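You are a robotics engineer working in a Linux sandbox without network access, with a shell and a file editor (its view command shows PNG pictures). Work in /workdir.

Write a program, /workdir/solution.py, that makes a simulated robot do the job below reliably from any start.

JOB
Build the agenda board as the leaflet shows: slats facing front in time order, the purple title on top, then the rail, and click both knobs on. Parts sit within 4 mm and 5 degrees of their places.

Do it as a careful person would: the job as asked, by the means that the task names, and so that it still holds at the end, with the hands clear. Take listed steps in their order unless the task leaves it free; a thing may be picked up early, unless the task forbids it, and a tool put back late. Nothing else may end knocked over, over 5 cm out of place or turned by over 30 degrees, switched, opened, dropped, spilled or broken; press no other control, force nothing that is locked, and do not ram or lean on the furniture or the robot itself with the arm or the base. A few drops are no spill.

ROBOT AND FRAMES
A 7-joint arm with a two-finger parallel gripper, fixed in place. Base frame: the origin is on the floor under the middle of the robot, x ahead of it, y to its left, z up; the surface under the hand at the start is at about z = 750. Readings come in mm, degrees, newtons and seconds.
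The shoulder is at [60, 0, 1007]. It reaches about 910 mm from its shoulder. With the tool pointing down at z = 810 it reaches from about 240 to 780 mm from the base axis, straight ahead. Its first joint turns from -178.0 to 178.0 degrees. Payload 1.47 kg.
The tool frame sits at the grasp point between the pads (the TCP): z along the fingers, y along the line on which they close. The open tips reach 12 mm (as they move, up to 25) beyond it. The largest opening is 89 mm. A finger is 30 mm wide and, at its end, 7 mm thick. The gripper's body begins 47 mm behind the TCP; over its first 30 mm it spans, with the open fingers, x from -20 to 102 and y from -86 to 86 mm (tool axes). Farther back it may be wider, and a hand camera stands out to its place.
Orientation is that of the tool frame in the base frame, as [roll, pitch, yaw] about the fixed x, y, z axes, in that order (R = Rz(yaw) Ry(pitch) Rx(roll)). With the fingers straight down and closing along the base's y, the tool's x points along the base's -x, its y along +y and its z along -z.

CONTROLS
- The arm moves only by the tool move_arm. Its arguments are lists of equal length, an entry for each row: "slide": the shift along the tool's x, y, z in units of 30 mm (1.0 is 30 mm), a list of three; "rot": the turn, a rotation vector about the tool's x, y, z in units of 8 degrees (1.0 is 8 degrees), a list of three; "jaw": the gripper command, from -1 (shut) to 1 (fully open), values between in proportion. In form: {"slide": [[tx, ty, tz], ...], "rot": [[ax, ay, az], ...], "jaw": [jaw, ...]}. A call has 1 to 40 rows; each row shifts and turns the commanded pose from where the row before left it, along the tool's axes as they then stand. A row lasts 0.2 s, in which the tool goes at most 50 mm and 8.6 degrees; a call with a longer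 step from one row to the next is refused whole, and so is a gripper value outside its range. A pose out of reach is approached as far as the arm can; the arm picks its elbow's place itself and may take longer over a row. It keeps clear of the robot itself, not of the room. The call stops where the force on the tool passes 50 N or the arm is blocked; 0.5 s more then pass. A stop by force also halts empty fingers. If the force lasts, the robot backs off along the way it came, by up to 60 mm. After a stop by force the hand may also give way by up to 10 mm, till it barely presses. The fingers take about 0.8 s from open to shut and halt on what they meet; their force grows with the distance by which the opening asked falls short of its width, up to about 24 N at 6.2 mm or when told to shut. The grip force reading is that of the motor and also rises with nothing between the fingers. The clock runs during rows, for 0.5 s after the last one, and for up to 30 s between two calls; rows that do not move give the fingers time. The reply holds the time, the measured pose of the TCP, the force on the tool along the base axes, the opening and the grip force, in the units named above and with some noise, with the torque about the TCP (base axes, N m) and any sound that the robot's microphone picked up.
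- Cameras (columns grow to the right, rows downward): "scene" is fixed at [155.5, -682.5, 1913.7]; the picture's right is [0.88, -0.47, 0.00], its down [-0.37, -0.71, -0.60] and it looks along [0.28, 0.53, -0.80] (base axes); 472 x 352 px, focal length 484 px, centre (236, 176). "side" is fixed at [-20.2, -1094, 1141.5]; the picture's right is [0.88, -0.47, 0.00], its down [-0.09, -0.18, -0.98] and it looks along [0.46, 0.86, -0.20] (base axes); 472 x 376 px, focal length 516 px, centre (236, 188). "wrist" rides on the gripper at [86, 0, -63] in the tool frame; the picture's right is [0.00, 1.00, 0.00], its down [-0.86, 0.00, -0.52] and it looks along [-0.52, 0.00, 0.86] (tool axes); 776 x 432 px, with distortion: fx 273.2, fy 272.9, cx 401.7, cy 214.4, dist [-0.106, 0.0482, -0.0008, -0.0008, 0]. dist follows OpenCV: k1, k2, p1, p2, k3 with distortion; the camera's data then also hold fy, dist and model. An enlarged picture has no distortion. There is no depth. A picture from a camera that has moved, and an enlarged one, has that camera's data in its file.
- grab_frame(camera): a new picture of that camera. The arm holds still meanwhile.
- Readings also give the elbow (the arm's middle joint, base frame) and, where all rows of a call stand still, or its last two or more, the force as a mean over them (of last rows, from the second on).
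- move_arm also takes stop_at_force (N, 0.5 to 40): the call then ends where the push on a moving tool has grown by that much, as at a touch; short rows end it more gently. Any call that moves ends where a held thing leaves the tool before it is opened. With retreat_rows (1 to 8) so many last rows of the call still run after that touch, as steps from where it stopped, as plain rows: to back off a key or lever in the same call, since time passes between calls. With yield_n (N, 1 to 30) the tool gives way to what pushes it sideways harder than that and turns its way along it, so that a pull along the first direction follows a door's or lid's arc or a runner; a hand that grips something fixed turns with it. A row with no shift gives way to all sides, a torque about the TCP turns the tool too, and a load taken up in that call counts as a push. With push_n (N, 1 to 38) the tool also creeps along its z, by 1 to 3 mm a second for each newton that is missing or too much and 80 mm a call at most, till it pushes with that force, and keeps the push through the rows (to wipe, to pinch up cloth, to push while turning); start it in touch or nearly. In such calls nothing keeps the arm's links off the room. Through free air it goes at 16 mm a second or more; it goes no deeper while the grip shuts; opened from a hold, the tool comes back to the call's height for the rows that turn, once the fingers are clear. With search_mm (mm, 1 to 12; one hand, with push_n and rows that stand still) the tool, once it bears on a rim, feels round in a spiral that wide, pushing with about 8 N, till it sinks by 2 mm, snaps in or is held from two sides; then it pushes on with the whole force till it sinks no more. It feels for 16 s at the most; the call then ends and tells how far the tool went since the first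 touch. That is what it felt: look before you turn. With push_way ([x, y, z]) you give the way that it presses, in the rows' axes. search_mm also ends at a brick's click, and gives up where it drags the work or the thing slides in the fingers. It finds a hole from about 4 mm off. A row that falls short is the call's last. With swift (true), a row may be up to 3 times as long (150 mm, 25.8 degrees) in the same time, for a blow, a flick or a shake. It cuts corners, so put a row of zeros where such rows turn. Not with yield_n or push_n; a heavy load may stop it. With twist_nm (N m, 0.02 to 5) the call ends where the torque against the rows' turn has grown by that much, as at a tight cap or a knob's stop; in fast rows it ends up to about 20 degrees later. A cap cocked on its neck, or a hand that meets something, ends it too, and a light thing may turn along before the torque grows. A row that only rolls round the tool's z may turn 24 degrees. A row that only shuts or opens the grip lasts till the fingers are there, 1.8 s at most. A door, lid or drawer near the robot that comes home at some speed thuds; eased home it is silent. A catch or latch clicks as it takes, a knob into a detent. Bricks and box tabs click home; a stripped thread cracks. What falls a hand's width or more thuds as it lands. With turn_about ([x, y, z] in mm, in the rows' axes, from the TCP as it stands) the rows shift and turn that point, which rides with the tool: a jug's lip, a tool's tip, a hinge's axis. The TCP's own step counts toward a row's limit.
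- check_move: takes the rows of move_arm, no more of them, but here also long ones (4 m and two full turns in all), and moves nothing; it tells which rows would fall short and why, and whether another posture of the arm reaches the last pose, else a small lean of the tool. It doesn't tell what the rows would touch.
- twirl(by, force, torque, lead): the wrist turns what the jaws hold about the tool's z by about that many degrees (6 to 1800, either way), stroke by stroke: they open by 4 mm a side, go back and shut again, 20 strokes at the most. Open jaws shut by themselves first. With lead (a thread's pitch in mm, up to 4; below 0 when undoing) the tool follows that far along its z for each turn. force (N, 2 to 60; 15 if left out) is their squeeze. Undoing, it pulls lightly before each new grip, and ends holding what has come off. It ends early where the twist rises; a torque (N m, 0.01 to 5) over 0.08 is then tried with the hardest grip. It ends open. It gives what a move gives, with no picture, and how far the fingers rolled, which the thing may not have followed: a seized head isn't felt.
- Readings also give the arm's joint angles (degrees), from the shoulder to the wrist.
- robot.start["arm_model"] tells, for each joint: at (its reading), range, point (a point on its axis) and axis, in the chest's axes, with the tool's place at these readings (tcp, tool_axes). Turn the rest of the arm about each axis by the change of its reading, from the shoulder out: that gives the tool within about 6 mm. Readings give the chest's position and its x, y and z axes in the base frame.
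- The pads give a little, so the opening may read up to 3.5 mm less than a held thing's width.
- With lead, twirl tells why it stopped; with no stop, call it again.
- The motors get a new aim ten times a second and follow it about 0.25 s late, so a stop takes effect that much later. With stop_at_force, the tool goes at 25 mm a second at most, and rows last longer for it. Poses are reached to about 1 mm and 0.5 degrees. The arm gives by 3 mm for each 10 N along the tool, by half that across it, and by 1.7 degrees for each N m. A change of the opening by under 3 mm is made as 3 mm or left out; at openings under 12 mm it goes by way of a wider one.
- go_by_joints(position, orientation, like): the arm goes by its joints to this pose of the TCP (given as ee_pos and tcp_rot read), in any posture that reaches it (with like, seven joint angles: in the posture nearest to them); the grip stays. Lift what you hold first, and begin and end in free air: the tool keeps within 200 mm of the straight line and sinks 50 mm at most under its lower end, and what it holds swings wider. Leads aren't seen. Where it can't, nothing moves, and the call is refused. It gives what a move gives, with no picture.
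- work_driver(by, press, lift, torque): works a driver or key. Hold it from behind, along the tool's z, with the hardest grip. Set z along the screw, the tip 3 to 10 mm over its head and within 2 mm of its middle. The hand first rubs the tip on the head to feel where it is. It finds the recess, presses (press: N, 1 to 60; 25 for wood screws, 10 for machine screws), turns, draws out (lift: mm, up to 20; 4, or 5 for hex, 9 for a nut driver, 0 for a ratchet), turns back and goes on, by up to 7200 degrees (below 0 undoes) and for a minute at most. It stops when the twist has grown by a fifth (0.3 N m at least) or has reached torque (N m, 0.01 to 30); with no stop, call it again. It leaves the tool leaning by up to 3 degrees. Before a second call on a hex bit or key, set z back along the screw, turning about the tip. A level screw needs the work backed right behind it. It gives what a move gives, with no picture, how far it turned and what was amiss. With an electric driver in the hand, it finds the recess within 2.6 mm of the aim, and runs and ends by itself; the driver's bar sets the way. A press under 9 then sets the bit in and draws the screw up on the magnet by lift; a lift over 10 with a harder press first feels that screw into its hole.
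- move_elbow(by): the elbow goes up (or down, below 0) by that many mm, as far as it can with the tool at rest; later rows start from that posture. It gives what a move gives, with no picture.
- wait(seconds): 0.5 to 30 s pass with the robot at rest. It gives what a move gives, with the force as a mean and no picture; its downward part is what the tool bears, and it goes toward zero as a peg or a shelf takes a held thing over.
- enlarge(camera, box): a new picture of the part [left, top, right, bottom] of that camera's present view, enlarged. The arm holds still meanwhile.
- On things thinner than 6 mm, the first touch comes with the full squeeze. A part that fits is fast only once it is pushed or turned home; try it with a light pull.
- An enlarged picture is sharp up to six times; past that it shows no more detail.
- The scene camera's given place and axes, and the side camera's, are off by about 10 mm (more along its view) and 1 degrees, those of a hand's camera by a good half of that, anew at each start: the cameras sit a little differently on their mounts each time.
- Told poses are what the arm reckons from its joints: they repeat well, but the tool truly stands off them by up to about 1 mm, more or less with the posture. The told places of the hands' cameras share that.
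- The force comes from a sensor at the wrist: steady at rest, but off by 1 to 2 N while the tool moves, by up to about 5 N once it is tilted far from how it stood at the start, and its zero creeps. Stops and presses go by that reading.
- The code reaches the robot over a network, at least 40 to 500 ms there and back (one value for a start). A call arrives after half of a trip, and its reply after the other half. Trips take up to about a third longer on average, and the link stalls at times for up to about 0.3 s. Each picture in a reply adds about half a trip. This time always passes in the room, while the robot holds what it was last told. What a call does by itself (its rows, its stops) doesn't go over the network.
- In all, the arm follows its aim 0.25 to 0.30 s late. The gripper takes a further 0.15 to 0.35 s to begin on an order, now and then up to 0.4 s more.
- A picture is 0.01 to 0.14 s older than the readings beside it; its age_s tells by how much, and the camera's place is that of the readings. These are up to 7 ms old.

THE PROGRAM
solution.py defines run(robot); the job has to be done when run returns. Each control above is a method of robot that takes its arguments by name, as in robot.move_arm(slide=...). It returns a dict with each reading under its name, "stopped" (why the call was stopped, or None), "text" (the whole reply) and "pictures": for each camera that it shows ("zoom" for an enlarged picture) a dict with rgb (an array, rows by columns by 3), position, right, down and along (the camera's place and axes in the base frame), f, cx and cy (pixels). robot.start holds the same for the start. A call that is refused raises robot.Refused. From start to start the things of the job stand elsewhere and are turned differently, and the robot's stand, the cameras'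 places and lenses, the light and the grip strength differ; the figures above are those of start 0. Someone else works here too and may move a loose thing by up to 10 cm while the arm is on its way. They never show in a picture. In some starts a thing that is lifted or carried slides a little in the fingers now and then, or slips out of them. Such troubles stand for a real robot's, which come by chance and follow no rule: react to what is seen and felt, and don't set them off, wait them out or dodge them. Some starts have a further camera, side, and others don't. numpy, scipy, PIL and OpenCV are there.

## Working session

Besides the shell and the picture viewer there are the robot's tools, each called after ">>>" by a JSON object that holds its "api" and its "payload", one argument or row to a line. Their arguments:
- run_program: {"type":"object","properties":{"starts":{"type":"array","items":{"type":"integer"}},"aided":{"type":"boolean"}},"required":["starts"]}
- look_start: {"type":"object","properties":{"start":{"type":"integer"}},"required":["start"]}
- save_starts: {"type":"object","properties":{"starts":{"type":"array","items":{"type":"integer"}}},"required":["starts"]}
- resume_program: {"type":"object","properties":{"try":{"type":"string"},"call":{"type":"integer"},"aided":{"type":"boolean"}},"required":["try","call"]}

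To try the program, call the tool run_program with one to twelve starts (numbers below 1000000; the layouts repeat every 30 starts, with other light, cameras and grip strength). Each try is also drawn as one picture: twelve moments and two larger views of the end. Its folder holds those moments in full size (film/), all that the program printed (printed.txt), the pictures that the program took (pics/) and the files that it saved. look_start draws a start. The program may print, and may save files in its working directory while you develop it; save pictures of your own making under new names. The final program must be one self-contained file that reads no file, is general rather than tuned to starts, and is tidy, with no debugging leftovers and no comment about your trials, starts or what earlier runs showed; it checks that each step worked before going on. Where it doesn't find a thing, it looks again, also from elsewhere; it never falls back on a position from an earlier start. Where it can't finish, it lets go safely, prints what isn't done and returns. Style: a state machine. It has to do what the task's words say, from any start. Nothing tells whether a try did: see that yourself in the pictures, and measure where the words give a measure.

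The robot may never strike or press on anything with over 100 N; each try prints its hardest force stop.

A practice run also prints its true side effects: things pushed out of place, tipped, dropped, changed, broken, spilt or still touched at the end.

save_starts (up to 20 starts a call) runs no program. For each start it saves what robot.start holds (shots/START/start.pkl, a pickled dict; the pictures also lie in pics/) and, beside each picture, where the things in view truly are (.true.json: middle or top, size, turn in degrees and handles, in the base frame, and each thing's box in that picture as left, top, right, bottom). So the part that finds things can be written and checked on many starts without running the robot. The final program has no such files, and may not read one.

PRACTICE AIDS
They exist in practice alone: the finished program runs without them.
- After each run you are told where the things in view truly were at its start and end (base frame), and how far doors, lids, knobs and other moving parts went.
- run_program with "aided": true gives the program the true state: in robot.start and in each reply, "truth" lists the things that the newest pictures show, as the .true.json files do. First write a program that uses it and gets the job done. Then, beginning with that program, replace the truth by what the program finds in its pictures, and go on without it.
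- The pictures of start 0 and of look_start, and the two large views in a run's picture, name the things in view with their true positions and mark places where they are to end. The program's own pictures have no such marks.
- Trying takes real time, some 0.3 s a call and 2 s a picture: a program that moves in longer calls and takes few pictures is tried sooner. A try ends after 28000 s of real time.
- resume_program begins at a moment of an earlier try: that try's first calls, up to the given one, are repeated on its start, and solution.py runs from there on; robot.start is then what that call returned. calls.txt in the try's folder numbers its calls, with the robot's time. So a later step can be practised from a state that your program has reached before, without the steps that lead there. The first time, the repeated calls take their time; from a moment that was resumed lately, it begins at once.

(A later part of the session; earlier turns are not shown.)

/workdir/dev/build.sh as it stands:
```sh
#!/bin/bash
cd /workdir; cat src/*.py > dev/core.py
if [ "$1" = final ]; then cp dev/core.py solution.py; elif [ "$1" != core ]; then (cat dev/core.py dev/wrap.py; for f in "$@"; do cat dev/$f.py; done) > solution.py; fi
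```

```bash
cd /workdir; sed -n 330,640p src/g_builder.py
```

```text
        snug = (1.2, 1.2, 0, 0, min(tip, 1.2), 0), (1, 1, forward / 10, 0.2, tip / 6, 0.3)
        at, support = fit(expected, *snug)
        unmoved = difference(at @ inv(expected) @ pivot, pivot)[0] < 1.9
        if support < 0.8 or not unmoved:
            rival = max(fit(expected, (forward, 1.2, sink, 0, tip, 0), (forward / 2, 1, 8, 0.2, tip / 2, 0.3)),
                        fit(arm.tool @ inv(self.move.grasp.frame), *snug), key=lambda result: result[1])
            if rival[1] > support + 0.12 * unmoved:
                at, support = rival
        if support < 0.45:
            raise Trouble(f"the {name} doesn't show in the hand")
        self.held = inv(arm.tool) @ at
        return pictures[0]

    def barely_held(self):
        """Whether the part has slid so far that the fingers have little left of it."""
        grip = self.move.grasp
        return (grip.stance @ (inv(self.held) - grip.frame))[2, 3] > max(grip.hover - 23, 4)

    def slipped_out(self):
        return self.held is not None and self.arm.width < self.move.grasp.width / 2 - 1

    def underside(self):
        return mapped(self.arm.tool @ self.held, self.kind.shape.corners)[:, 2].min()

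    def keep_height(self, underside):
        """Rises by as much as the held part has sunk below that height."""
        sunk = underside - self.underside()
        if sunk > 3:
            self.arm.rise_to(self.arm.aim[2, 3] + sunk)

    # Finding the things

    def survey(self):
        """Takes wide pictures of the whole table, from other places each time."""
        pictures = []
        self.arm.set_opening(FULL_OPENING)
        for x, y in SURVEY_EYES[self.surveys % len(SURVEY_EYES)]:
            view = self.view(np.array([x, y, SURVEY_HEIGHT]), np.array([x + 110.0, y, TABLE]))
            if not (self.surveys or pictures):
                self.arm.unfold(view)
            self.travel(view)
            pictures.append(self.arm.wide_picture())
        self.plan_view = Survey(pictures, self.built(self.plinth))
        self.table_edge = max(self.plan_view.edge, self.table_edge if self.surveys else 0.0)
        self.surveys += 1
        if not self.plinth_seen:
            return State.STUDY
        self.spot_parts()
        return State.FIND

    def spotted(self, look, z, *patch):
        """The best few patches of that look that the arm can get to."""
        return [at for at in self.plan_view.spot(look, TABLE + z, *patch)
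                if norm(at[:2, 3]) < FARTHEST][:3 + (look == "black")]

    def usual_leads(self, name):
        """Poses of the part as it is laid out, beside the plinth."""
        if name == "post":
            leads = [block @ level(yaw=turn) @ level(-BLOCK_SOCKET_X, 0, HOLDER_FLOOR)
                     for block in self.spotted("wood", 30, 110, 60, 6, 12) for turn in (0, 180)]
        elif name == "rail":
            leads = [raised(at, REST_HEIGHT) for at in self.spotted("metal", 22, 248, 22, 5, 10)]
        elif name == "knob":
            leads = self.spotted("black", 15, 17, 17, 12, 14)
        else:
            leads = [raised(at, HOLDER_FLOOR) @ level(yaw=180 * (at[:2, 1] @ at[:2, 3] < 0))
                     for at in self.spotted(name, 27, 200, 6, 9, 10)]
        return [at for at in leads if not self.over_plinth(at)]

    def stray_leads(self, name):
        """Poses in which the part may have come to rest after a fall."""
        near = self.left_at.get(name, self.plinth)
        if name == "post":
            leads = [*self.spotted("metal", POST_HEIGHT, 12, 12, 12, 14, near),
                     *[at @ LYING_POSTS[0] for at in self.spotted("metal", 20, 200, 20, 5, 10, near)]]
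        elif name == "rail":
            leads = [raised(at, REST_HEIGHT) for at in self.spotted("metal", 14, 248, 22, 8, 10, near)]
        elif name == "knob":
            leads = self.spotted("black", 15, 17, 17, 12, 14, near)
        else:
            leads = [*[raised(at, 17) for at in self.spotted(name, 18, 200, 14, 22, 10, near)],
                     raised(self.plinth, POST_TOP)]
        return [at for at in leads if difference(at, near)[0] < 600]

    def spot_parts(self):
        """Takes leads for the parts that are still needed from the newest survey."""
        for name in filter(self.needed, KINDS):
            known = [self.left_at[name]] if name in self.left_at else []
            strays = self.stray_leads(name) if name in self.astray else []
            self.leads[name], self.loose[name] = known + self.loose[name] + strays + self.usual_leads(name), []

    def circle_plinth(self, guess):
        """Pictures from all sides with the plinth's pose in each, as far as they show it. The
        places differ from one survey to the next."""
        pictures, sightings = [], []
        for side, turn in STUDY_VIEWS:
            eye = mapped(guess @ level(yaw=25 * (self.surveys - 1)), (*side, EYE_HEIGHT + 10 - TABLE))
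            view = self.view(eye, guess[:3, 3], turn)
            self.travel(view)
            if self.untwist():
                self.travel(view)
            span, spin = (28, 4) if sightings else (42, 20)
            picture = self.arm.close_picture(mapped(guess, PLINTH.corners), span + 7)
            fits = [(guess, 0.0)]
            for spans in ((span, span, 16, 0, 0, spin), (10, 10, 24, 0, 0, 2)):
                fits.append(locate([picture], PLINTH, fits[-1][0], spans, (20, 20, 12, 1, 1, 12),
                                   self.built(guess), tones=self.tones_of("dark")))
            at, support = max(fits, key=lambda fit: fit[1])
            if support < 0.6:
                break
            pictures, sightings = pictures + [picture], sightings + [at]
            guess = mean_level(sightings)
        return pictures, sightings

    def study(self):
        """Measures the plinth and calibrates the camera."""
        begun = self.steps[0].done
        for guess in [self.plinth] * begun + self.spotted("dark", 22, 270, 110, 6, 14):
            pictures, sightings = self.circle_plinth(guess)
            if len(pictures) == len(STUDY_VIEWS):
                mount, plinth, support = calibrate(pictures, sightings, self.built(sightings[0]))
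                if support > 0.7:
                    break
        else:
            raise Trouble("the plinth was not found")
        self.arm.mount = mount
        for picture in pictures + self.plan_view.pictures:
            picture.camera = picture.told @ mount
        if not begun:
            self.steps = leaflet_steps(plinth)
        elif plinth[:3, 0] @ self.plinth[:3, 0] < 0:
            plinth = plinth @ level(yaw=180)
        self.plinth, self.plinth_seen = plinth, True
        self.plan_view = Survey(self.plan_view.pictures, self.built(self.plinth))
        self.spot_parts()
        return State.FIND

    def orient(self):
        """Tells the board's front by the lettering on the plinth, now that no post can hide it."""
        ways = [self.plinth, self.plinth @ level(yaw=180)]
        pictures = [self.look_at(PLINTH, way, 12, bearing(-way[:3, 1]), 2.6) for way in ways]
        scores = [lettering(pictures, way, PLINTH_FACE, 0.12) for way in ways]
        if np.ptp(scores) < 0.8:
            raise Trouble("the plinth's front doesn't show")
        self.plinth, self.front_known = ways[np.argmax(scores)], True
        self.steps[len(POST_SEATS):] = leaflet_steps(self.plinth)[len(POST_SEATS):]
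        return State.FIND

    def find(self):
        """Measures the next part; of the posts both, since either may go first."""
        self.untwist()
        if self.kind is SLATS and not self.front_known:
            return State.ORIENT
        if self.kind is RAILS:
            self.measure_spread()
        name = self.step.name
        leads, loose = self.leads[name], self.loose[name]
        used = [self.plinth @ step.seat for step in self.steps if step.done and step.name == name]
        while leads and len(loose) < (self.needed(name) if name == "post" else 1):
            at = self.search(leads[0]) if name in self.astray else self.examine(leads[0])
            leads.pop(0)
            if at is not None and all(difference(at, other)[0] > 15 for other in loose + used):
                if self.kind is not KNOBS and self.offset(at) < 6:
                    return self.next_step()
                loose.append(at)
        if not loose:
            if self.troubled is State.FIND:
                self.astray.add(name)
            raise Trouble(f"the {name} was not found")
        return State.PLAN

    # Moving a part

    def placing(self, grip, besides=None):
        """The part's pose in its place that suits the grasp best, and the strain there."""
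        return easiest(self.kind, grip, self.seat, self.step.rise, self.obstacles(besides=besides))

    def prospects(self, besides=None):
        """Each grasp with the cost of bringing the part into its place from it, the cheapest
        first, and with whether that is done without grasping anew."""
        kind = self.kind
        costs = [self.placing(grip, besides)[1] for grip in kind.grasps]
        detour = REGRASP_COST + min(grip.cost + cost for grip, cost in zip(kind.grasps, costs))
        return sorted(((grip.cost + min(cost, detour), grip, cost < detour) for grip, cost
                       in itertools.zip_longest(kind.grasps + kind.fetching, costs, fillvalue=np.inf)),
                      key=lambda prospect: prospect[0])

    def clutter_around(self, at):
        """Boxes for what stands around the step's part, unless a holder gives it room."""
        if self.kind is not KNOBS and self.step.name not in self.astray:
            return NOTHING
        view = Survey([*self.plan_view.pictures, self.arm.wide_picture()], self.built(self.plinth))
        return view.clutter(mapped(at, self.kind.shape.points[::3]))

    def best_move(self, at, prospects, clutter=NOTHING, least=np.inf):
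        """The least cost of taking the step's part from that pose, and the move; None for the
        move if none costs less than `least`."""
        kind, obstacles, best = self.kind, self.obstacles(besides=at), None
        for onward, grip, direct in prospects:
            if onward + 0.5 < least:
                source, cost = easiest(kind, grip, grip.tipped(at), kind.lift, obstacles, clutter,
                                       self.failures)
                if onward + cost < least:
                    least = onward + cost
                    best = Move(grip, source @ inv(grip.tipped(UPRIGHT)), direct, clutter)
        return least, best

    def plan(self):
        """Chooses the part and the grasp, and whether it has to be grasped anew on the way. A
        fallen part is drawn into the open if no grasp gets at it, or after two have failed."""
        _, self.move = min((self.best_move(at, self.prospects(at), self.clutter_around(at))
                            for at in self.loose[self.step.name]), key=lambda option: option[0])
        if self.move is None or (abs(self.move.source[2, 2]) < 0.7 and len(self.failures) % 3 == 2):
            return State.DRAG
        return State.PICK

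    def touches(self, at, obstacles):
        """Tool poses with the shut fingertips as deep as they may get on the part's top, each with
        a cost for being off its middle or across it."""
        shape, centre = self.kind.shape, self.kind.shape.centre(at)
        top = raised(centre, max(shape.heights(at)[1] - 6, TABLE) - centre[2, 3])
        length = (shape.high - shape.low).max()
        spots = [(0, 0, 0), (0.35 * length, 0, 0), (-0.35 * length, 0, 0)]
        if self.kind is SLATS:
            spots += [(0, 5, 0), (0, -5, 0)]
        for spot, turn, tilt in itertools.product(spots, range(0, 360, 30), (-20, 5, 25, 45)):
            tool = aimed((0, 0, 0), bearing(centre[:3, 0]) + turn, tilt)
            touch = pose(mapped(top, spot) - lowest_tip(tool)) @ tool
            if strain(touch[None], 0, obstacles) < np.inf:
                yield norm(spot) / 70 + abs(toward(turn)[1]), touch

    def best_drag(self, at):
        """The tool pose that touches the part, and the shift after which it is best grasped. What
        lies on a holder is drawn lengthwise from its middle if it can be, so that it neither
        catches nor tips. A rail that stands on its edge is drawn crosswise, so that it falls flat."""
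        shape, prospects, clutter = self.kind.shape, self.prospects(at), self.clutter_around(at)
        obstacles, centre, bottom = self.obstacles(besides=at), shape.centre(at), shape.heights(at)[0]
        touches, propped = list(self.touches(at, obstacles)), bottom > TABLE + 4
        care, turns, after = 60.0 if propped else 1.0, range(0, 360, 30), at
        if self.kind is RAILS and at[2, 2] < 0.7:
            turns, after = (60, 90, 120, 240, 270, 300), raised(centre, bottom - centre[2, 3])
        best, least = (None, None), np.inf
        for distance, turn in itertools.product((65, 120, 40, 15), turns):
            way = np.array([pose(share * distance * centre[:3, :3] @ toward(turn))
                            for share in (0, 0.25, 0.5, 0.75, 1)])
            swept, end = way[1:, None] @ at @ shape.boxes, (way[-1] @ centre)[:3, 3]
            if gaps(swept, obstacles).min() < -2 or not (propped or self.plan_view.clearance(end[None]) > 5):
                continue
            cost = (3 * abs(np.log(distance / 65)) + care * abs(toward(turn)[1])
                    + repetition(way[-1] @ at, self.failures) + 5 - gaps(swept, clutter, 5.0).min())
            cost += self.best_move(way[-1] @ after, prospects, clutter, least - cost)[0]
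            for awkward, touch in touches:
                if cost + care * awkward < least:
                    total = cost + care * awkward + strain(way @ touch, 0, obstacles, clutter)
                    if total < least:
                        best, least = (touch, way[-1]), total
        return best

    def drag(self):
        """Draws a part into the open, with the shut fingertips on its top."""
        arm, name = self.arm, self.step.name
        at = self.loose[name][0] if self.move is None else self.move.source
        self.move, (touch, shift) = None, self.best_drag(at)
        self.failures.append(at if touch is None else shift @ at)
        if touch is None:
            raise Trouble(f"the {name} or its place is out of reach")
        arm.set_opening(0)
        self.travel(raised(touch, 36))
        self.clear_height = arm.aim[2, 3]
        if arm.slide(raised(touch, -14), step=3, stop_at_force=3):
            raise Trouble(f"the {name} is no longer there")
        arm.wipe(shift)
        arm.rise_to(self.clear_height)
        self.left_at[name], self.loose[name] = shift @ at, []
        self.astray.add(name)
        self.setbacks += 1
        return self.next_try(survey=True)

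    def pick(self):
        """Makes sure from close by that the part is still there, grips it and lifts it."""
        arm, kind, name, move, grip = self.arm, self.kind, self.step.name, self.move, self.move.grasp
        goal, hand = grip.tipped(move.source) @ grip.frame, [*HAND_BODY, *finger_boxes(grip.opening)]
        lift = max(headroom(goal @ hand, move.clutter, kind.lift),
                   headroom(move.source @ kind.shape.boxes, self.things(besides=move.source), kind.lift))
        arm.set_opening(grip.opening)
        if arm.elbow_drift > 20 and gaps(arm_boxes(goal[None]), self.things(), 60.0)[0] < 60:
            arm.unfold(arm.aim)
        self.travel(within_reach(withdrawn(goal, max(grip.hover, lift))), move.source @ kind.shape.boxes)
        self.clear_height = arm.aim[2, 3]
        source = self.measure(arm.close_picture(self.in_front(move.source), 10), move.source)
        if source is None:
            raise Trouble(f"the {name} is no longer there")
        move.source, goal = source, grip.tipped(source) @ grip.frame
        unhindered = arm.slide(withdrawn(goal, grip.hover - 2), goal, step=5, stop_at_force=4)
        if difference(arm.tool, goal)[0] > (7 if unhindered else 3):
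            raise Trouble(f"the hand did not get to the {name}")
        if grip.feel and not arm.slide(raised(goal, -grip.feel), step=1.5, stop_at_force=3):
            arm.slide(raised(arm.aim, 1.5))
        unladen = arm.load
        arm.set_opening(0)
        if not grip.width - 3.5 < arm.width < grip.width + 1.5:
            raise Trouble(f"the fingers missed the {name}")
        error = inv(arm.tool) @ goal
        self.held = pose(error[:3, 3] * (1, 0, 1), turn_of(error) * (0, 1, 0)) @ inv(grip.frame)
        self.loose[name] = [at for at in self.loose[name] if difference(at, source)[0] > 12]
        lifted = arm.slide(raised(arm.aim, lift), step=5, stop_at_force=12)
        if not (lifted and arm.load - unladen < GREATEST_WEIGHT) and not self.slipped_out():
            self.lower(source, beyond=0)
            self.let_go(source)
            raise Trouble(f"the {name} did not come free")
        return State.GAUGE
```

```bash
cd /workdir; sed -n 640,920p src/g_builder.py
```

```text
        return State.GAUGE

    def gauge(self):
        """Looks at the part in the hand, and lifts it further if it has slid down."""
        if self.slipped_out():
            raise Trouble(f"the {self.step.name} slipped out")
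        underside = self.underside()
        self.measure_held()
        self.keep_height(underside)
        return State.CARRY if self.move.direct and not self.barely_held() else State.SET_DOWN

    def carry(self):
        """Takes the part to just above its place, a little aside so that the place shows."""
        move, grip = self.move, self.move.grasp
        if max(difference(inv(self.held), grip.frame)) > 4:
            grip = replace(grip, frame=inv(self.held))
        move.place, cost = self.placing(grip)
        if cost == np.inf:
            move.direct = False
            return State.SET_DOWN
        goal = raised(move.place, self.step.rise) @ inv(self.held)
        self.travel(self.beside(goal))
        self.clear_height = goal[2, 3]
        return State.INSERT

    def beside(self, goal):
        """The goal shifted by the first of the part's peeks for which there is room."""
        axes = level(yaw=heading_of(goal))[:3, :3]
        axes[:, 1] *= np.sign(axes[:, 1] @ (SHOULDER - goal[:3, 3]))
        for peek in self.kind.peeks:
            tools = pose(axes @ peek) @ goal[None]
            if spare_reach(tools) > 0 and gaps(body_boxes(tools, self.cargo), self.things())[0] > 20:
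                break
        return within_reach(tools[0])

    def align(self):
        """Measures the held part and its place in one picture; returns the place."""
        arm, place, underside = self.arm, self.move.place, self.underside()
        ahead = place[:3, 3] + 20 * toward(heading_of(arm.tool))
        post = min((self.plinth @ seat for seat in POST_SEATS), key=lambda at: norm(at[:2, 3] - ahead[:2]))
        points = mapped(post, box_corners((-12, 12), (-9, 9), (POST_HEIGHT, POST.high[2])))
        landmarks = [(POST, post, 5)]
        if self.kind is POSTS:
            points = mapped(place, box_corners((-30, 30), (-56, 56), (12,)))
            landmarks = [(PLINTH, self.plinth, 5)]
        elif self.kind is RAILS:
            midway = np.sign((inv(self.plinth) @ post)[0, 3]) * -self.spread / 2
            skew = np.degrees(self.spread[1] / (2 * HOLE_X))
            place = self.plinth @ level(*midway, 0, skew) @ inv(self.plinth) @ place
        elif self.kind is KNOBS:
            landmarks = [(RAIL, raised(self.plinth, POST_TOP), 5), (POST, post, 1.2)]
        picture = self.measure_held(points)
        if self.barely_held():
            raise Trouble(f"the {self.step.name} has slid in the fingers")
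        middle, shift = points.mean(axis=0), np.eye(4)
        for shape, anchor, span in landmarks:
            others = [*arm.tool @ self.cargo,
                      *shift @ (NOTHING if shape is PLINTH else self.things(besides=anchor))]
            at, support = locate([picture], shape, shift @ anchor, (span, span, 0, 0, 0, 0),
                                 (span, span, span / 7, 0.1, 0.1, span / 10), others, shift @ level(*middle))
            if support > 0.45:
                shift = pose(mapped(at @ inv(anchor), middle) - middle)
            elif shape is landmarks[0][0]:
                self.plinth_seen = self.troubled is not State.INSERT
                raise Trouble("the board doesn't show where it was")
        self.keep_height(underside)
        return shift @ place

    def insert(self):
        """Puts the part into its place."""
        place = self.align()
        seated = self.thread_slat(place) if self.kind is SLATS else self.feel_in(place)
        if not seated:
            raise Trouble(f"the {self.step.name} stopped short of its place")
        if self.kind is KNOBS:
            self.click()
        return State.RELEASE

    def approach(self, *goals):
        if not self.arm.slide(*goals, step=5, stop_at_force=4):
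            raise Trouble(f"the {self.step.name} was stopped above its place")

    def feel_in(self, place):
        """Lowers the part; if it stops on a rim, tries again a little to each side."""
        arm, above = self.arm, raised(place, self.step.rise - 5) @ inv(self.held)
        self.approach(raised(above, 5), above)
        arm.settle(above, self.held[:3, 3])
        above, aside = arm.aim, 2.2 if self.kind is KNOBS else 1.4
        for turn in (0, 180, 90, 270):
            if self.lower(place):
                return True
            if above[2, 3] - arm.tool[2, 3] > 11:
                return False
            arm.slide(above, pose(aside * toward(heading_of(above) + turn)) @ above, step=5)
        return self.lower(place)

    def thread_slat(self, place):
        """Dips the end below the camera into its groove, pushes it home there to make room,
        then lets the other end in and lowers the slat."""
        arm = self.arm
        side = np.sign(place[:3, 0] @ toward(heading_of(arm.tool)))
        corner = level(side * SLAT.high[0])
        mouth = raised(place, POST_TOP + TABLE - place[2, 3]) @ corner
        start, dipped, home, flat, threaded = [
            mouth @ level(side * forward, 0, height) @ pitched(side * pitch) @ inv(self.held @ corner)
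            for forward, height, pitch in ((-3, 4, 8), (-3, -6, 8), (0, -6, 8), (0.7, -9, 0), (0, -13, 0))]

        def glide(origin, *goals):
            return arm.slide(*arm.aim @ inv(origin) @ goals, step=2, stop_at_force=3.5)

        self.approach(start)
        arm.settle(start, (self.held @ corner)[:3, 3])
        if not glide(start, dipped):
            return False
        glide(dipped, home)
        return glide(home, flat, threaded) and self.lower(place)

    def lower(self, place, beyond=2.0):
        """Lowers the part until it rests; whether it has gone all the way down."""
        arm, seated = self.arm, (place @ inv(self.held))[2, 3]
        for force, allowed in ((5, 2.5), (9, 7)):
            arm.slide(raised(arm.aim, seated - arm.tool[2, 3] - beyond), step=5, stop_at_force=force)
            if self.slipped_out():
                raise Trouble(f"the {self.step.name} slipped out")
            if arm.tool[2, 3] - seated < allowed:
                return True
        return False

    def click(self):
        """Presses the knob home, harder if no click is heard."""
        arm = self.arm
        arm.sounds = ""
        for force in (19, 32):
            if arm.slide(raised(arm.aim, -force - 3), step=2, stop_at_force=force):
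                arm.slide(raised(arm.aim, arm.tool[2, 3] - arm.aim[2, 3]), step=4)
            if "snap" in arm.sounds:
                return
        raise Trouble("the knob did not click")

    def let_go(self, at, height=0.0):
        """Opens the fingers and takes them clear of the part, which is then thought to be at
        `at`, and up to that height at least."""
        arm, grip, name = self.arm, self.move.grasp, self.step.name
        arm.set_opening(grip.opening)
        self.held, self.left_at[name] = None, at
        self.leads[name].insert(0, at)
        arm.leave(max(height, arm.aim[2, 3] + grip.hover, self.kind.shape.heights(at)[1] + 38))

    def release(self):
        """Lets go, once a picture shows that the part has not tipped in the fingers."""
        arm = self.arm
        if self.kind in (POSTS, RAILS):
            self.measure_held(others=self.things())
            if (arm.tool @ self.held)[2, 2] < np.cos(np.radians(3.5 if self.kind is POSTS else 2.0)):
                raise Trouble(f"the {self.step.name} has tipped on its way in")
        self.let_go(self.move.place, arm.aim[2, 3] + self.step.rise)
        return State.CHECK

    def check(self):
        """Looks at the board from the front: the part has to show in its place. If the very
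        first one doesn't, the plinth is measured anew."""
        name = self.step.name
        sightings = (self.measure(self.look_at(self.kind.shape, self.seat, 15, self.front + turn), self.seat)
                     for turn in (0, 45, -45))
        at = next((at for at in sightings if at is not None), None)
        if at is None or (self.kind is not KNOBS and self.offset(at) > 4):
            self.astray.add(name)
            self.plinth_seen = self.steps[0].done
            raise Trouble(f"the {name} doesn't show in its place")
        self.leads[name].pop(0)
        return self.next_step()

    def next_step(self):
        self.left_at.pop(self.step.name, None)
        self.step.done = True
        self.setbacks, self.troubled, self.failures, self.neighbours = 0, None, [], NOTHING
        return State.FINISH if self.step is None else State.FIND

    # Grasping anew

    def table_places(self, stance):
        """Poses of the held part in that stance on bare spots of the table, each with a cost."""
        grounds = np.array([level(x, y, TABLE, yaw) for x in range(380, 621, 40)
                            for y in range(-360, 361, 40) for yaw in range(0, 360, 30)])
        cube = box_corners((-1, 1), (-1, 1), (-1, 1))
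        points = mapped(stance, np.vstack([self.kind.shape.points[::12],
                                           *[mapped(part, cube) for part in inv(self.held) @ HAND_BODY]]))
        outlines = np.array([mapped(ground, points[points[:, 2] < 45]) for ground in grounds])
        return [(200 / room + difference(ground, self.plinth)[0] / 300, ground @ stance)
                for ground, room in zip(grounds, self.plan_view.clearance(outlines).min(axis=1)) if room > 25]

    def best_resting_place(self):
        """The place from which the held part is best grasped anew: on the table, or for a slat
        flat on the posts' tops, where the fingers get at its faces."""
        kind, held_by = self.kind, replace(self.move.grasp, frame=inv(self.held))
        obstacles, prospects = self.obstacles(), self.prospects()
        groups = [(self.table_places(stance), [prospect for prospect in prospects
                                               if np.allclose(prospect[1].stance, stance)])
                  for stance in np.unique([held_by.onto, held_by.stance], axis=0)]
        if kind is SLATS:
            groups.append(([(8.0, self.plinth @ level(0, 0, POST_TOP, yaw) @ stance)
                            for yaw in (0, 180) for stance in FLAT_SLATS], prospects))
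        best, least = None, np.inf
        for places, onward in sorted(groups, key=lambda group: group[1][0][0]):
            for cost, place in sorted(places, key=lambda option: option[0]):
                if cost + onward[0][0] + 2.5 > least:
                    break
                place, strained = easiest(kind, replace(held_by, stance=place), place, kind.lift + 15, obstacles)
                if strained < np.inf:
                    further, move = self.best_move(place, onward, least=least - cost - strained)
                    if move is not None:
                        best, least = place, cost + strained + further
        if best is None:
            raise Trouble(f"there is no place to lay the {self.step.name} down")
        return best

    def set_down(self):
        """Lays the part down to grasp it anew, or puts it back if it is still over where it was."""
        arm, place = self.arm, self.move.source
        beside_board = self.offset(place) > 60
        still_there = norm((arm.tool @ self.held - place)[:2, 3]) < 8 and (
            self.move.direct or self.barely_held())
        if not (beside_board and still_there):
            if not (beside_board and self.kind is RAILS):
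                place = self.best_resting_place()
            self.travel(raised(place, self.kind.lift + 15) @ inv(self.held))
            with contextlib.suppress(Trouble):
                self.gauge()
        self.clear_height = arm.aim[2, 3]
        self.approach(raised(place, self.kind.lift) @ inv(self.held))
        if not self.lower(place, beyond=8):
            raise Trouble(f"the {self.step.name} can't be set down there")
        self.let_go(place)
        self.setbacks += 1
        return self.next_try()

    # When something goes wrong

    def next_try(self, survey=False):
        if self.setbacks > PATIENCE:
            return State.FINISH
        name = self.step.name
        if survey or not (self.plinth_seen and self.leads[name] + self.loose[name]):
            return State.SURVEY
        self.leads[name][:0], self.loose[name] = self.loose[name], []
        return State.FIND

    def recover(self):
        """Draws the hand back and takes the step up again where that makes sense."""
        arm, move = self.arm, self.move
        if self.slipped_out():
            at_board = self.troubled in (State.INSERT, State.RELEASE)
            below = raised(arm.tool @ self.held, TABLE - self.underside())
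            self.astray.add(self.step.name)
            self.let_go(move.place if at_board else below, self.clear_height)
            return State.CHECK if at_board and self.kind is not KNOBS else self.next_try(survey=True)
        if self.troubled in (State.PICK, State.GAUGE):
            self.failures.append(move.grasp.tipped(move.source) @ move.grasp.frame)
        if self.held is None:
            arm.set_opening(max(arm.opening, 0 if move is None else move.grasp.opening))
            arm.leave(self.clear_height)
            return self.next_try()
        arm.rise_to(self.clear_height)
        worth_retrying = self.plinth_seen and self.troubled is not State.GAUGE and self.setbacks % 3
        return State.GAUGE if worth_retrying else State.SET_DOWN

    def finish(self):
        """Leaves the hand empty and clear, and tells what is not done."""
        arm, missing = self.arm, [step.name for step in self.steps if not step.done]
        print("Not done: " + ", ".join(missing) if missing else "The agenda board is built.")
        with contextlib.suppress(arm.robot.Refused):
            if self.held is not None:
                arm.slide(raised(arm.aim, TABLE - self.underside()), step=5, stop_at_force=5)
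                self.let_go(arm.tool @ self.held)
            arm.rise_to(TABLE + POST_TOP + 80)
        return State.DONE


def run(robot):
    Builder(robot).run()
```

```bash
cd /workdir; dev/build.sh; awk 'length > 110 {print FILENAME": "FNR": "length}' src/*.py; cat dev/wrap.py | head -120; cat dev/ed.py; cat dev/scan.py
```

```text
src/g_builder.py: 257: 118
src/g_builder.py: 334: 111
src/g_builder.py: 419: 111
src/g_builder.py: 847: 113


# ======================= dev instrumentation =======================
import pickle as _pk, time as _time, traceback as _tb
np.set_printoptions(precision=2, suppress=True, linewidth=200)
_LOG = open('log.txt', 'w', buffering=1)
_N = dict(call=0, loc=0, pic=0, t=0.0, t0=_time.time())
def log(*a): print(*a, file=_LOG)
def _fmt(T): return f'{T[:3,3]} r{Rotation.from_matrix(T[:3,:3]).as_euler("xyz",degrees=True)}'
_SH = {id(v): k for k, v in globals().items() if isinstance(v, Shape)}
def overlay(pic, shape, frames, others=()):
    im = pic.rgb[:, :, ::-1].copy()
    for fr, col in frames:
        s = Sight(pic, shape, fr, others)
        for u, v in pic.project(mapped(inv(pic.camera) @ fr, s.points)) if len(s.points) else ():
            cv2.circle(im, (int(u * 16), int(v * 16)), 14, col, -1, cv2.LINE_AA, 4)
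    return im
def _dump(pic):
    d = dict(pic.__dict__); d.pop('tones'); d['rgb'] = cv2.imencode('.png', pic.rgb)[1]; return d
_locate = locate
def locate(pictures, shape, guess, span, sigma, others=(), pivot=None, tones=None):
    t = _time.time(); at, sup = _locate(pictures, shape, guess, span, sigma, others, pivot, tones)
    _N['loc'] += 1; n = f"L{_N['loc']:03d}_{_SH.get(id(shape))}"
    P = pivot if pivot is not None else guess @ pose(shape.middle); d = inv(P) @ at @ inv(guess) @ P
    log(f'  {n} sup {sup:.2f} d {d[:3,3]} r {turn_of(d)} at {_fmt(at)} {_time.time()-t:.1f}s')
    cv2.imwrite(n + '.jpg', overlay(pictures[0], shape, [(guess, (0, 0, 255)), (at, (0, 255, 0))], others))
    _pk.dump(dict(pics=[_dump(p) for p in pictures], shape=_SH.get(id(shape)), guess=guess, span=span, sigma=sigma, others=others, pivot=pivot,
                  tones=tones is not None, name=_B.step.name if _B.step else None, white=_B.plan_view.colour, at=at, sup=sup), open(n + '.pkl', 'wb'))
    return at, sup
_calibrate = calibrate
def calibrate(*a):
    r = _calibrate(*a); log('  calib', r[0][:3, 3], turn_of(r[0]), _fmt(r[1]), round(r[2], 2)); return r
_con = Sight.contrast
def _con2(*a):
    r = _con(*a); log('  contrast', round(float(r), 2)); return r
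Sight.contrast = _con2
_pc = print_contrast
def print_contrast(*a):
    r = _pc(*a); log('  print', round(float(r), 3)); return r
_spot = Survey.spot
def _spot2(self, *a, **k):
    t = _time.time(); r = _spot(self, *a, **k); log('  spot', a[0], ' '.join(f'({p[0,3]:.0f},{p[1,3]:.0f},{bearing(p[:3,0]):.0f})' for p in r[:5]), f'{_time.time()-t:.1f}s'); return r
Survey.spot = _spot2
_route = plan_route
def plan_route(*a, **k):
    t = _time.time(); r = _route(*a, **k)
    log('  route', None if r is None else [l[-1][:3, 3].round() for l in r], f'{_time.time()-t:.1f}s'); return r
class _Proxy:
    def __init__(s, r): s._r = r; s.start = r.start; s.Refused = r.Refused
    def __getattr__(s, n):
        f = getattr(s._r, n)
        def g(**k):
            r = f(**k); _N['call'] += 1
            for ln in r['text'].split('\n'):
                if 'leant' in ln or 'out of reach' in ln: log('   ?? text', ln[:150])
            if 'ee_pos' in r:
                _N['t'] = r['time']
                log(f"   #{_N['call']} {r['time']} {n[:4]}{len(k.get('slide',()))} {k.get('stop_at_force','')} {r['ee_pos']} {r['tcp_rot']} F{r['contact_force']} w{r['width']} j{[round(j) for j in r['joint angles']]} e{[round(j) for j in r['elbow']]} {r.get('heard','')} {(r['stopped'] or '')[:70]}")
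            else:
                p = list(r['pictures'].values())[0]; log(f"   #{_N['call']} {n} {k.get('box','')} {p['rgb'].shape} f{p['f']}")
            for t in (r.get('truth') or ()) if _N.get('truth', 1) else ():
                key = (t['name'], tuple(t['centre']), t.get('yaw'), t.get('tilt'))
                if key not in _SEEN and any(w in t['name'] for w in ('slat', 'post', 'rail', 'knob', 'plinth')): _SEEN.add(key); log('     truth', *key)
            return r
        return g
_SEEN = set()
for _s in State:
    if hasattr(Builder, _s.name.lower()):
        def _w(f, nm):
            def g(self):
                log(f"== {nm} {self.step.name if self.step else ''} call {_N['call']} real {_time.time()-_N['t0']:.0f}")
                try: r = f(self)
                except Trouble as e: log('!! TROUBLE', nm, e); raise
                if nm == 'SURVEY': _pk.dump([_dump(p) for p in self.plan_view.pictures], open(f'survey{self.surveys}.pkl', 'wb'))
                if nm == 'STUDY': _pk.dump((self.arm.mount, self.plinth, self.plan_view.colour), open('study.pkl', 'wb'))
                if nm == 'PLAN' and self.move: log('  grasp', _fmt(self.move.grasp.frame), 'lean', self.move.grasp.lean, 'direct', self.move.direct)
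                return r
            return g
        setattr(Builder, _s.name.lower(), _w(getattr(Builder, _s.name.lower()), _s.name))
def run(robot):
    global _B
    _B = Builder(_Proxy(robot))
    try: _B.run()
    except Exception: log(_tb.format_exc()); print(_tb.format_exc()[-600:])
    log('END real', round(_time.time() - _N['t0']), 'sim', _N['t'])
def sub(f,a,b,n=1):
    f='/workdir/'+(f if '/' in f else 'src/'+{'a':'a_geometry','b':'b_vision','c':'c_survey','d':'d_motion','e':'e_arm','f':'f_grasps','g':'g_builder'}[f]+'.py')
    s=open(f).read(); assert a in s,(f,a); open(f,'w').write(s.replace(a,b) if n==0 else s.replace(a,b,n))
# per run: low supports, big in-hand shifts, troubles, stops
import sys,glob,re
for pat in sys.argv[1:]:
  for f in sorted(glob.glob(f'/workdir/runs/{pat}/log.txt'),key=lambda f:int(re.findall(r'start(\d+)',f)[0])):
    st='';out=[];el=0;last=None
    for l in open(f):
        if l.startswith('=='): st=' '.join(l.split()[1:3])
        m=re.match(r'  (L\d+)_(\w+) sup ([\d.]+) d \[(.*?)\] r \[(.*?)\]',l)
        if m:
            d=[float(x) for x in m[4].split()]; r=[float(x) for x in m[5].split()]; s=st.split()[0]
            if float(m[3])<.6 and s not in('FIND','STUDY'): out.append(f'{st}:{m[1]}={m[3]}')
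            elif s not in('FIND','STUDY') and (max(map(abs,d))>3.5 or max(map(abs,r))>3): out.append(f'{st}:{m[1]} d{[round(x) for x in d]} r{[round(x) for x in r]}'.replace(', ',','))
        if l.startswith('!!'): out.append('!!'+l[10:].strip()[:44])
        if 'left the tool' in l or 'passed its limit' in l or 'blocked' in l or 'thud' in l: out.append(st+':'+l.split()[0]+l[l.rfind(']')+1:].rstrip()[:50])
        if ' move0 ' in l: el+=1
        if 'direct False' in l: out.append(st+' hop')
        if 'Traceback' in l: out.append('CRASH')
    print(f.split('/')[-2],f'elbow{el}',' | '.join(out[:22]))
```

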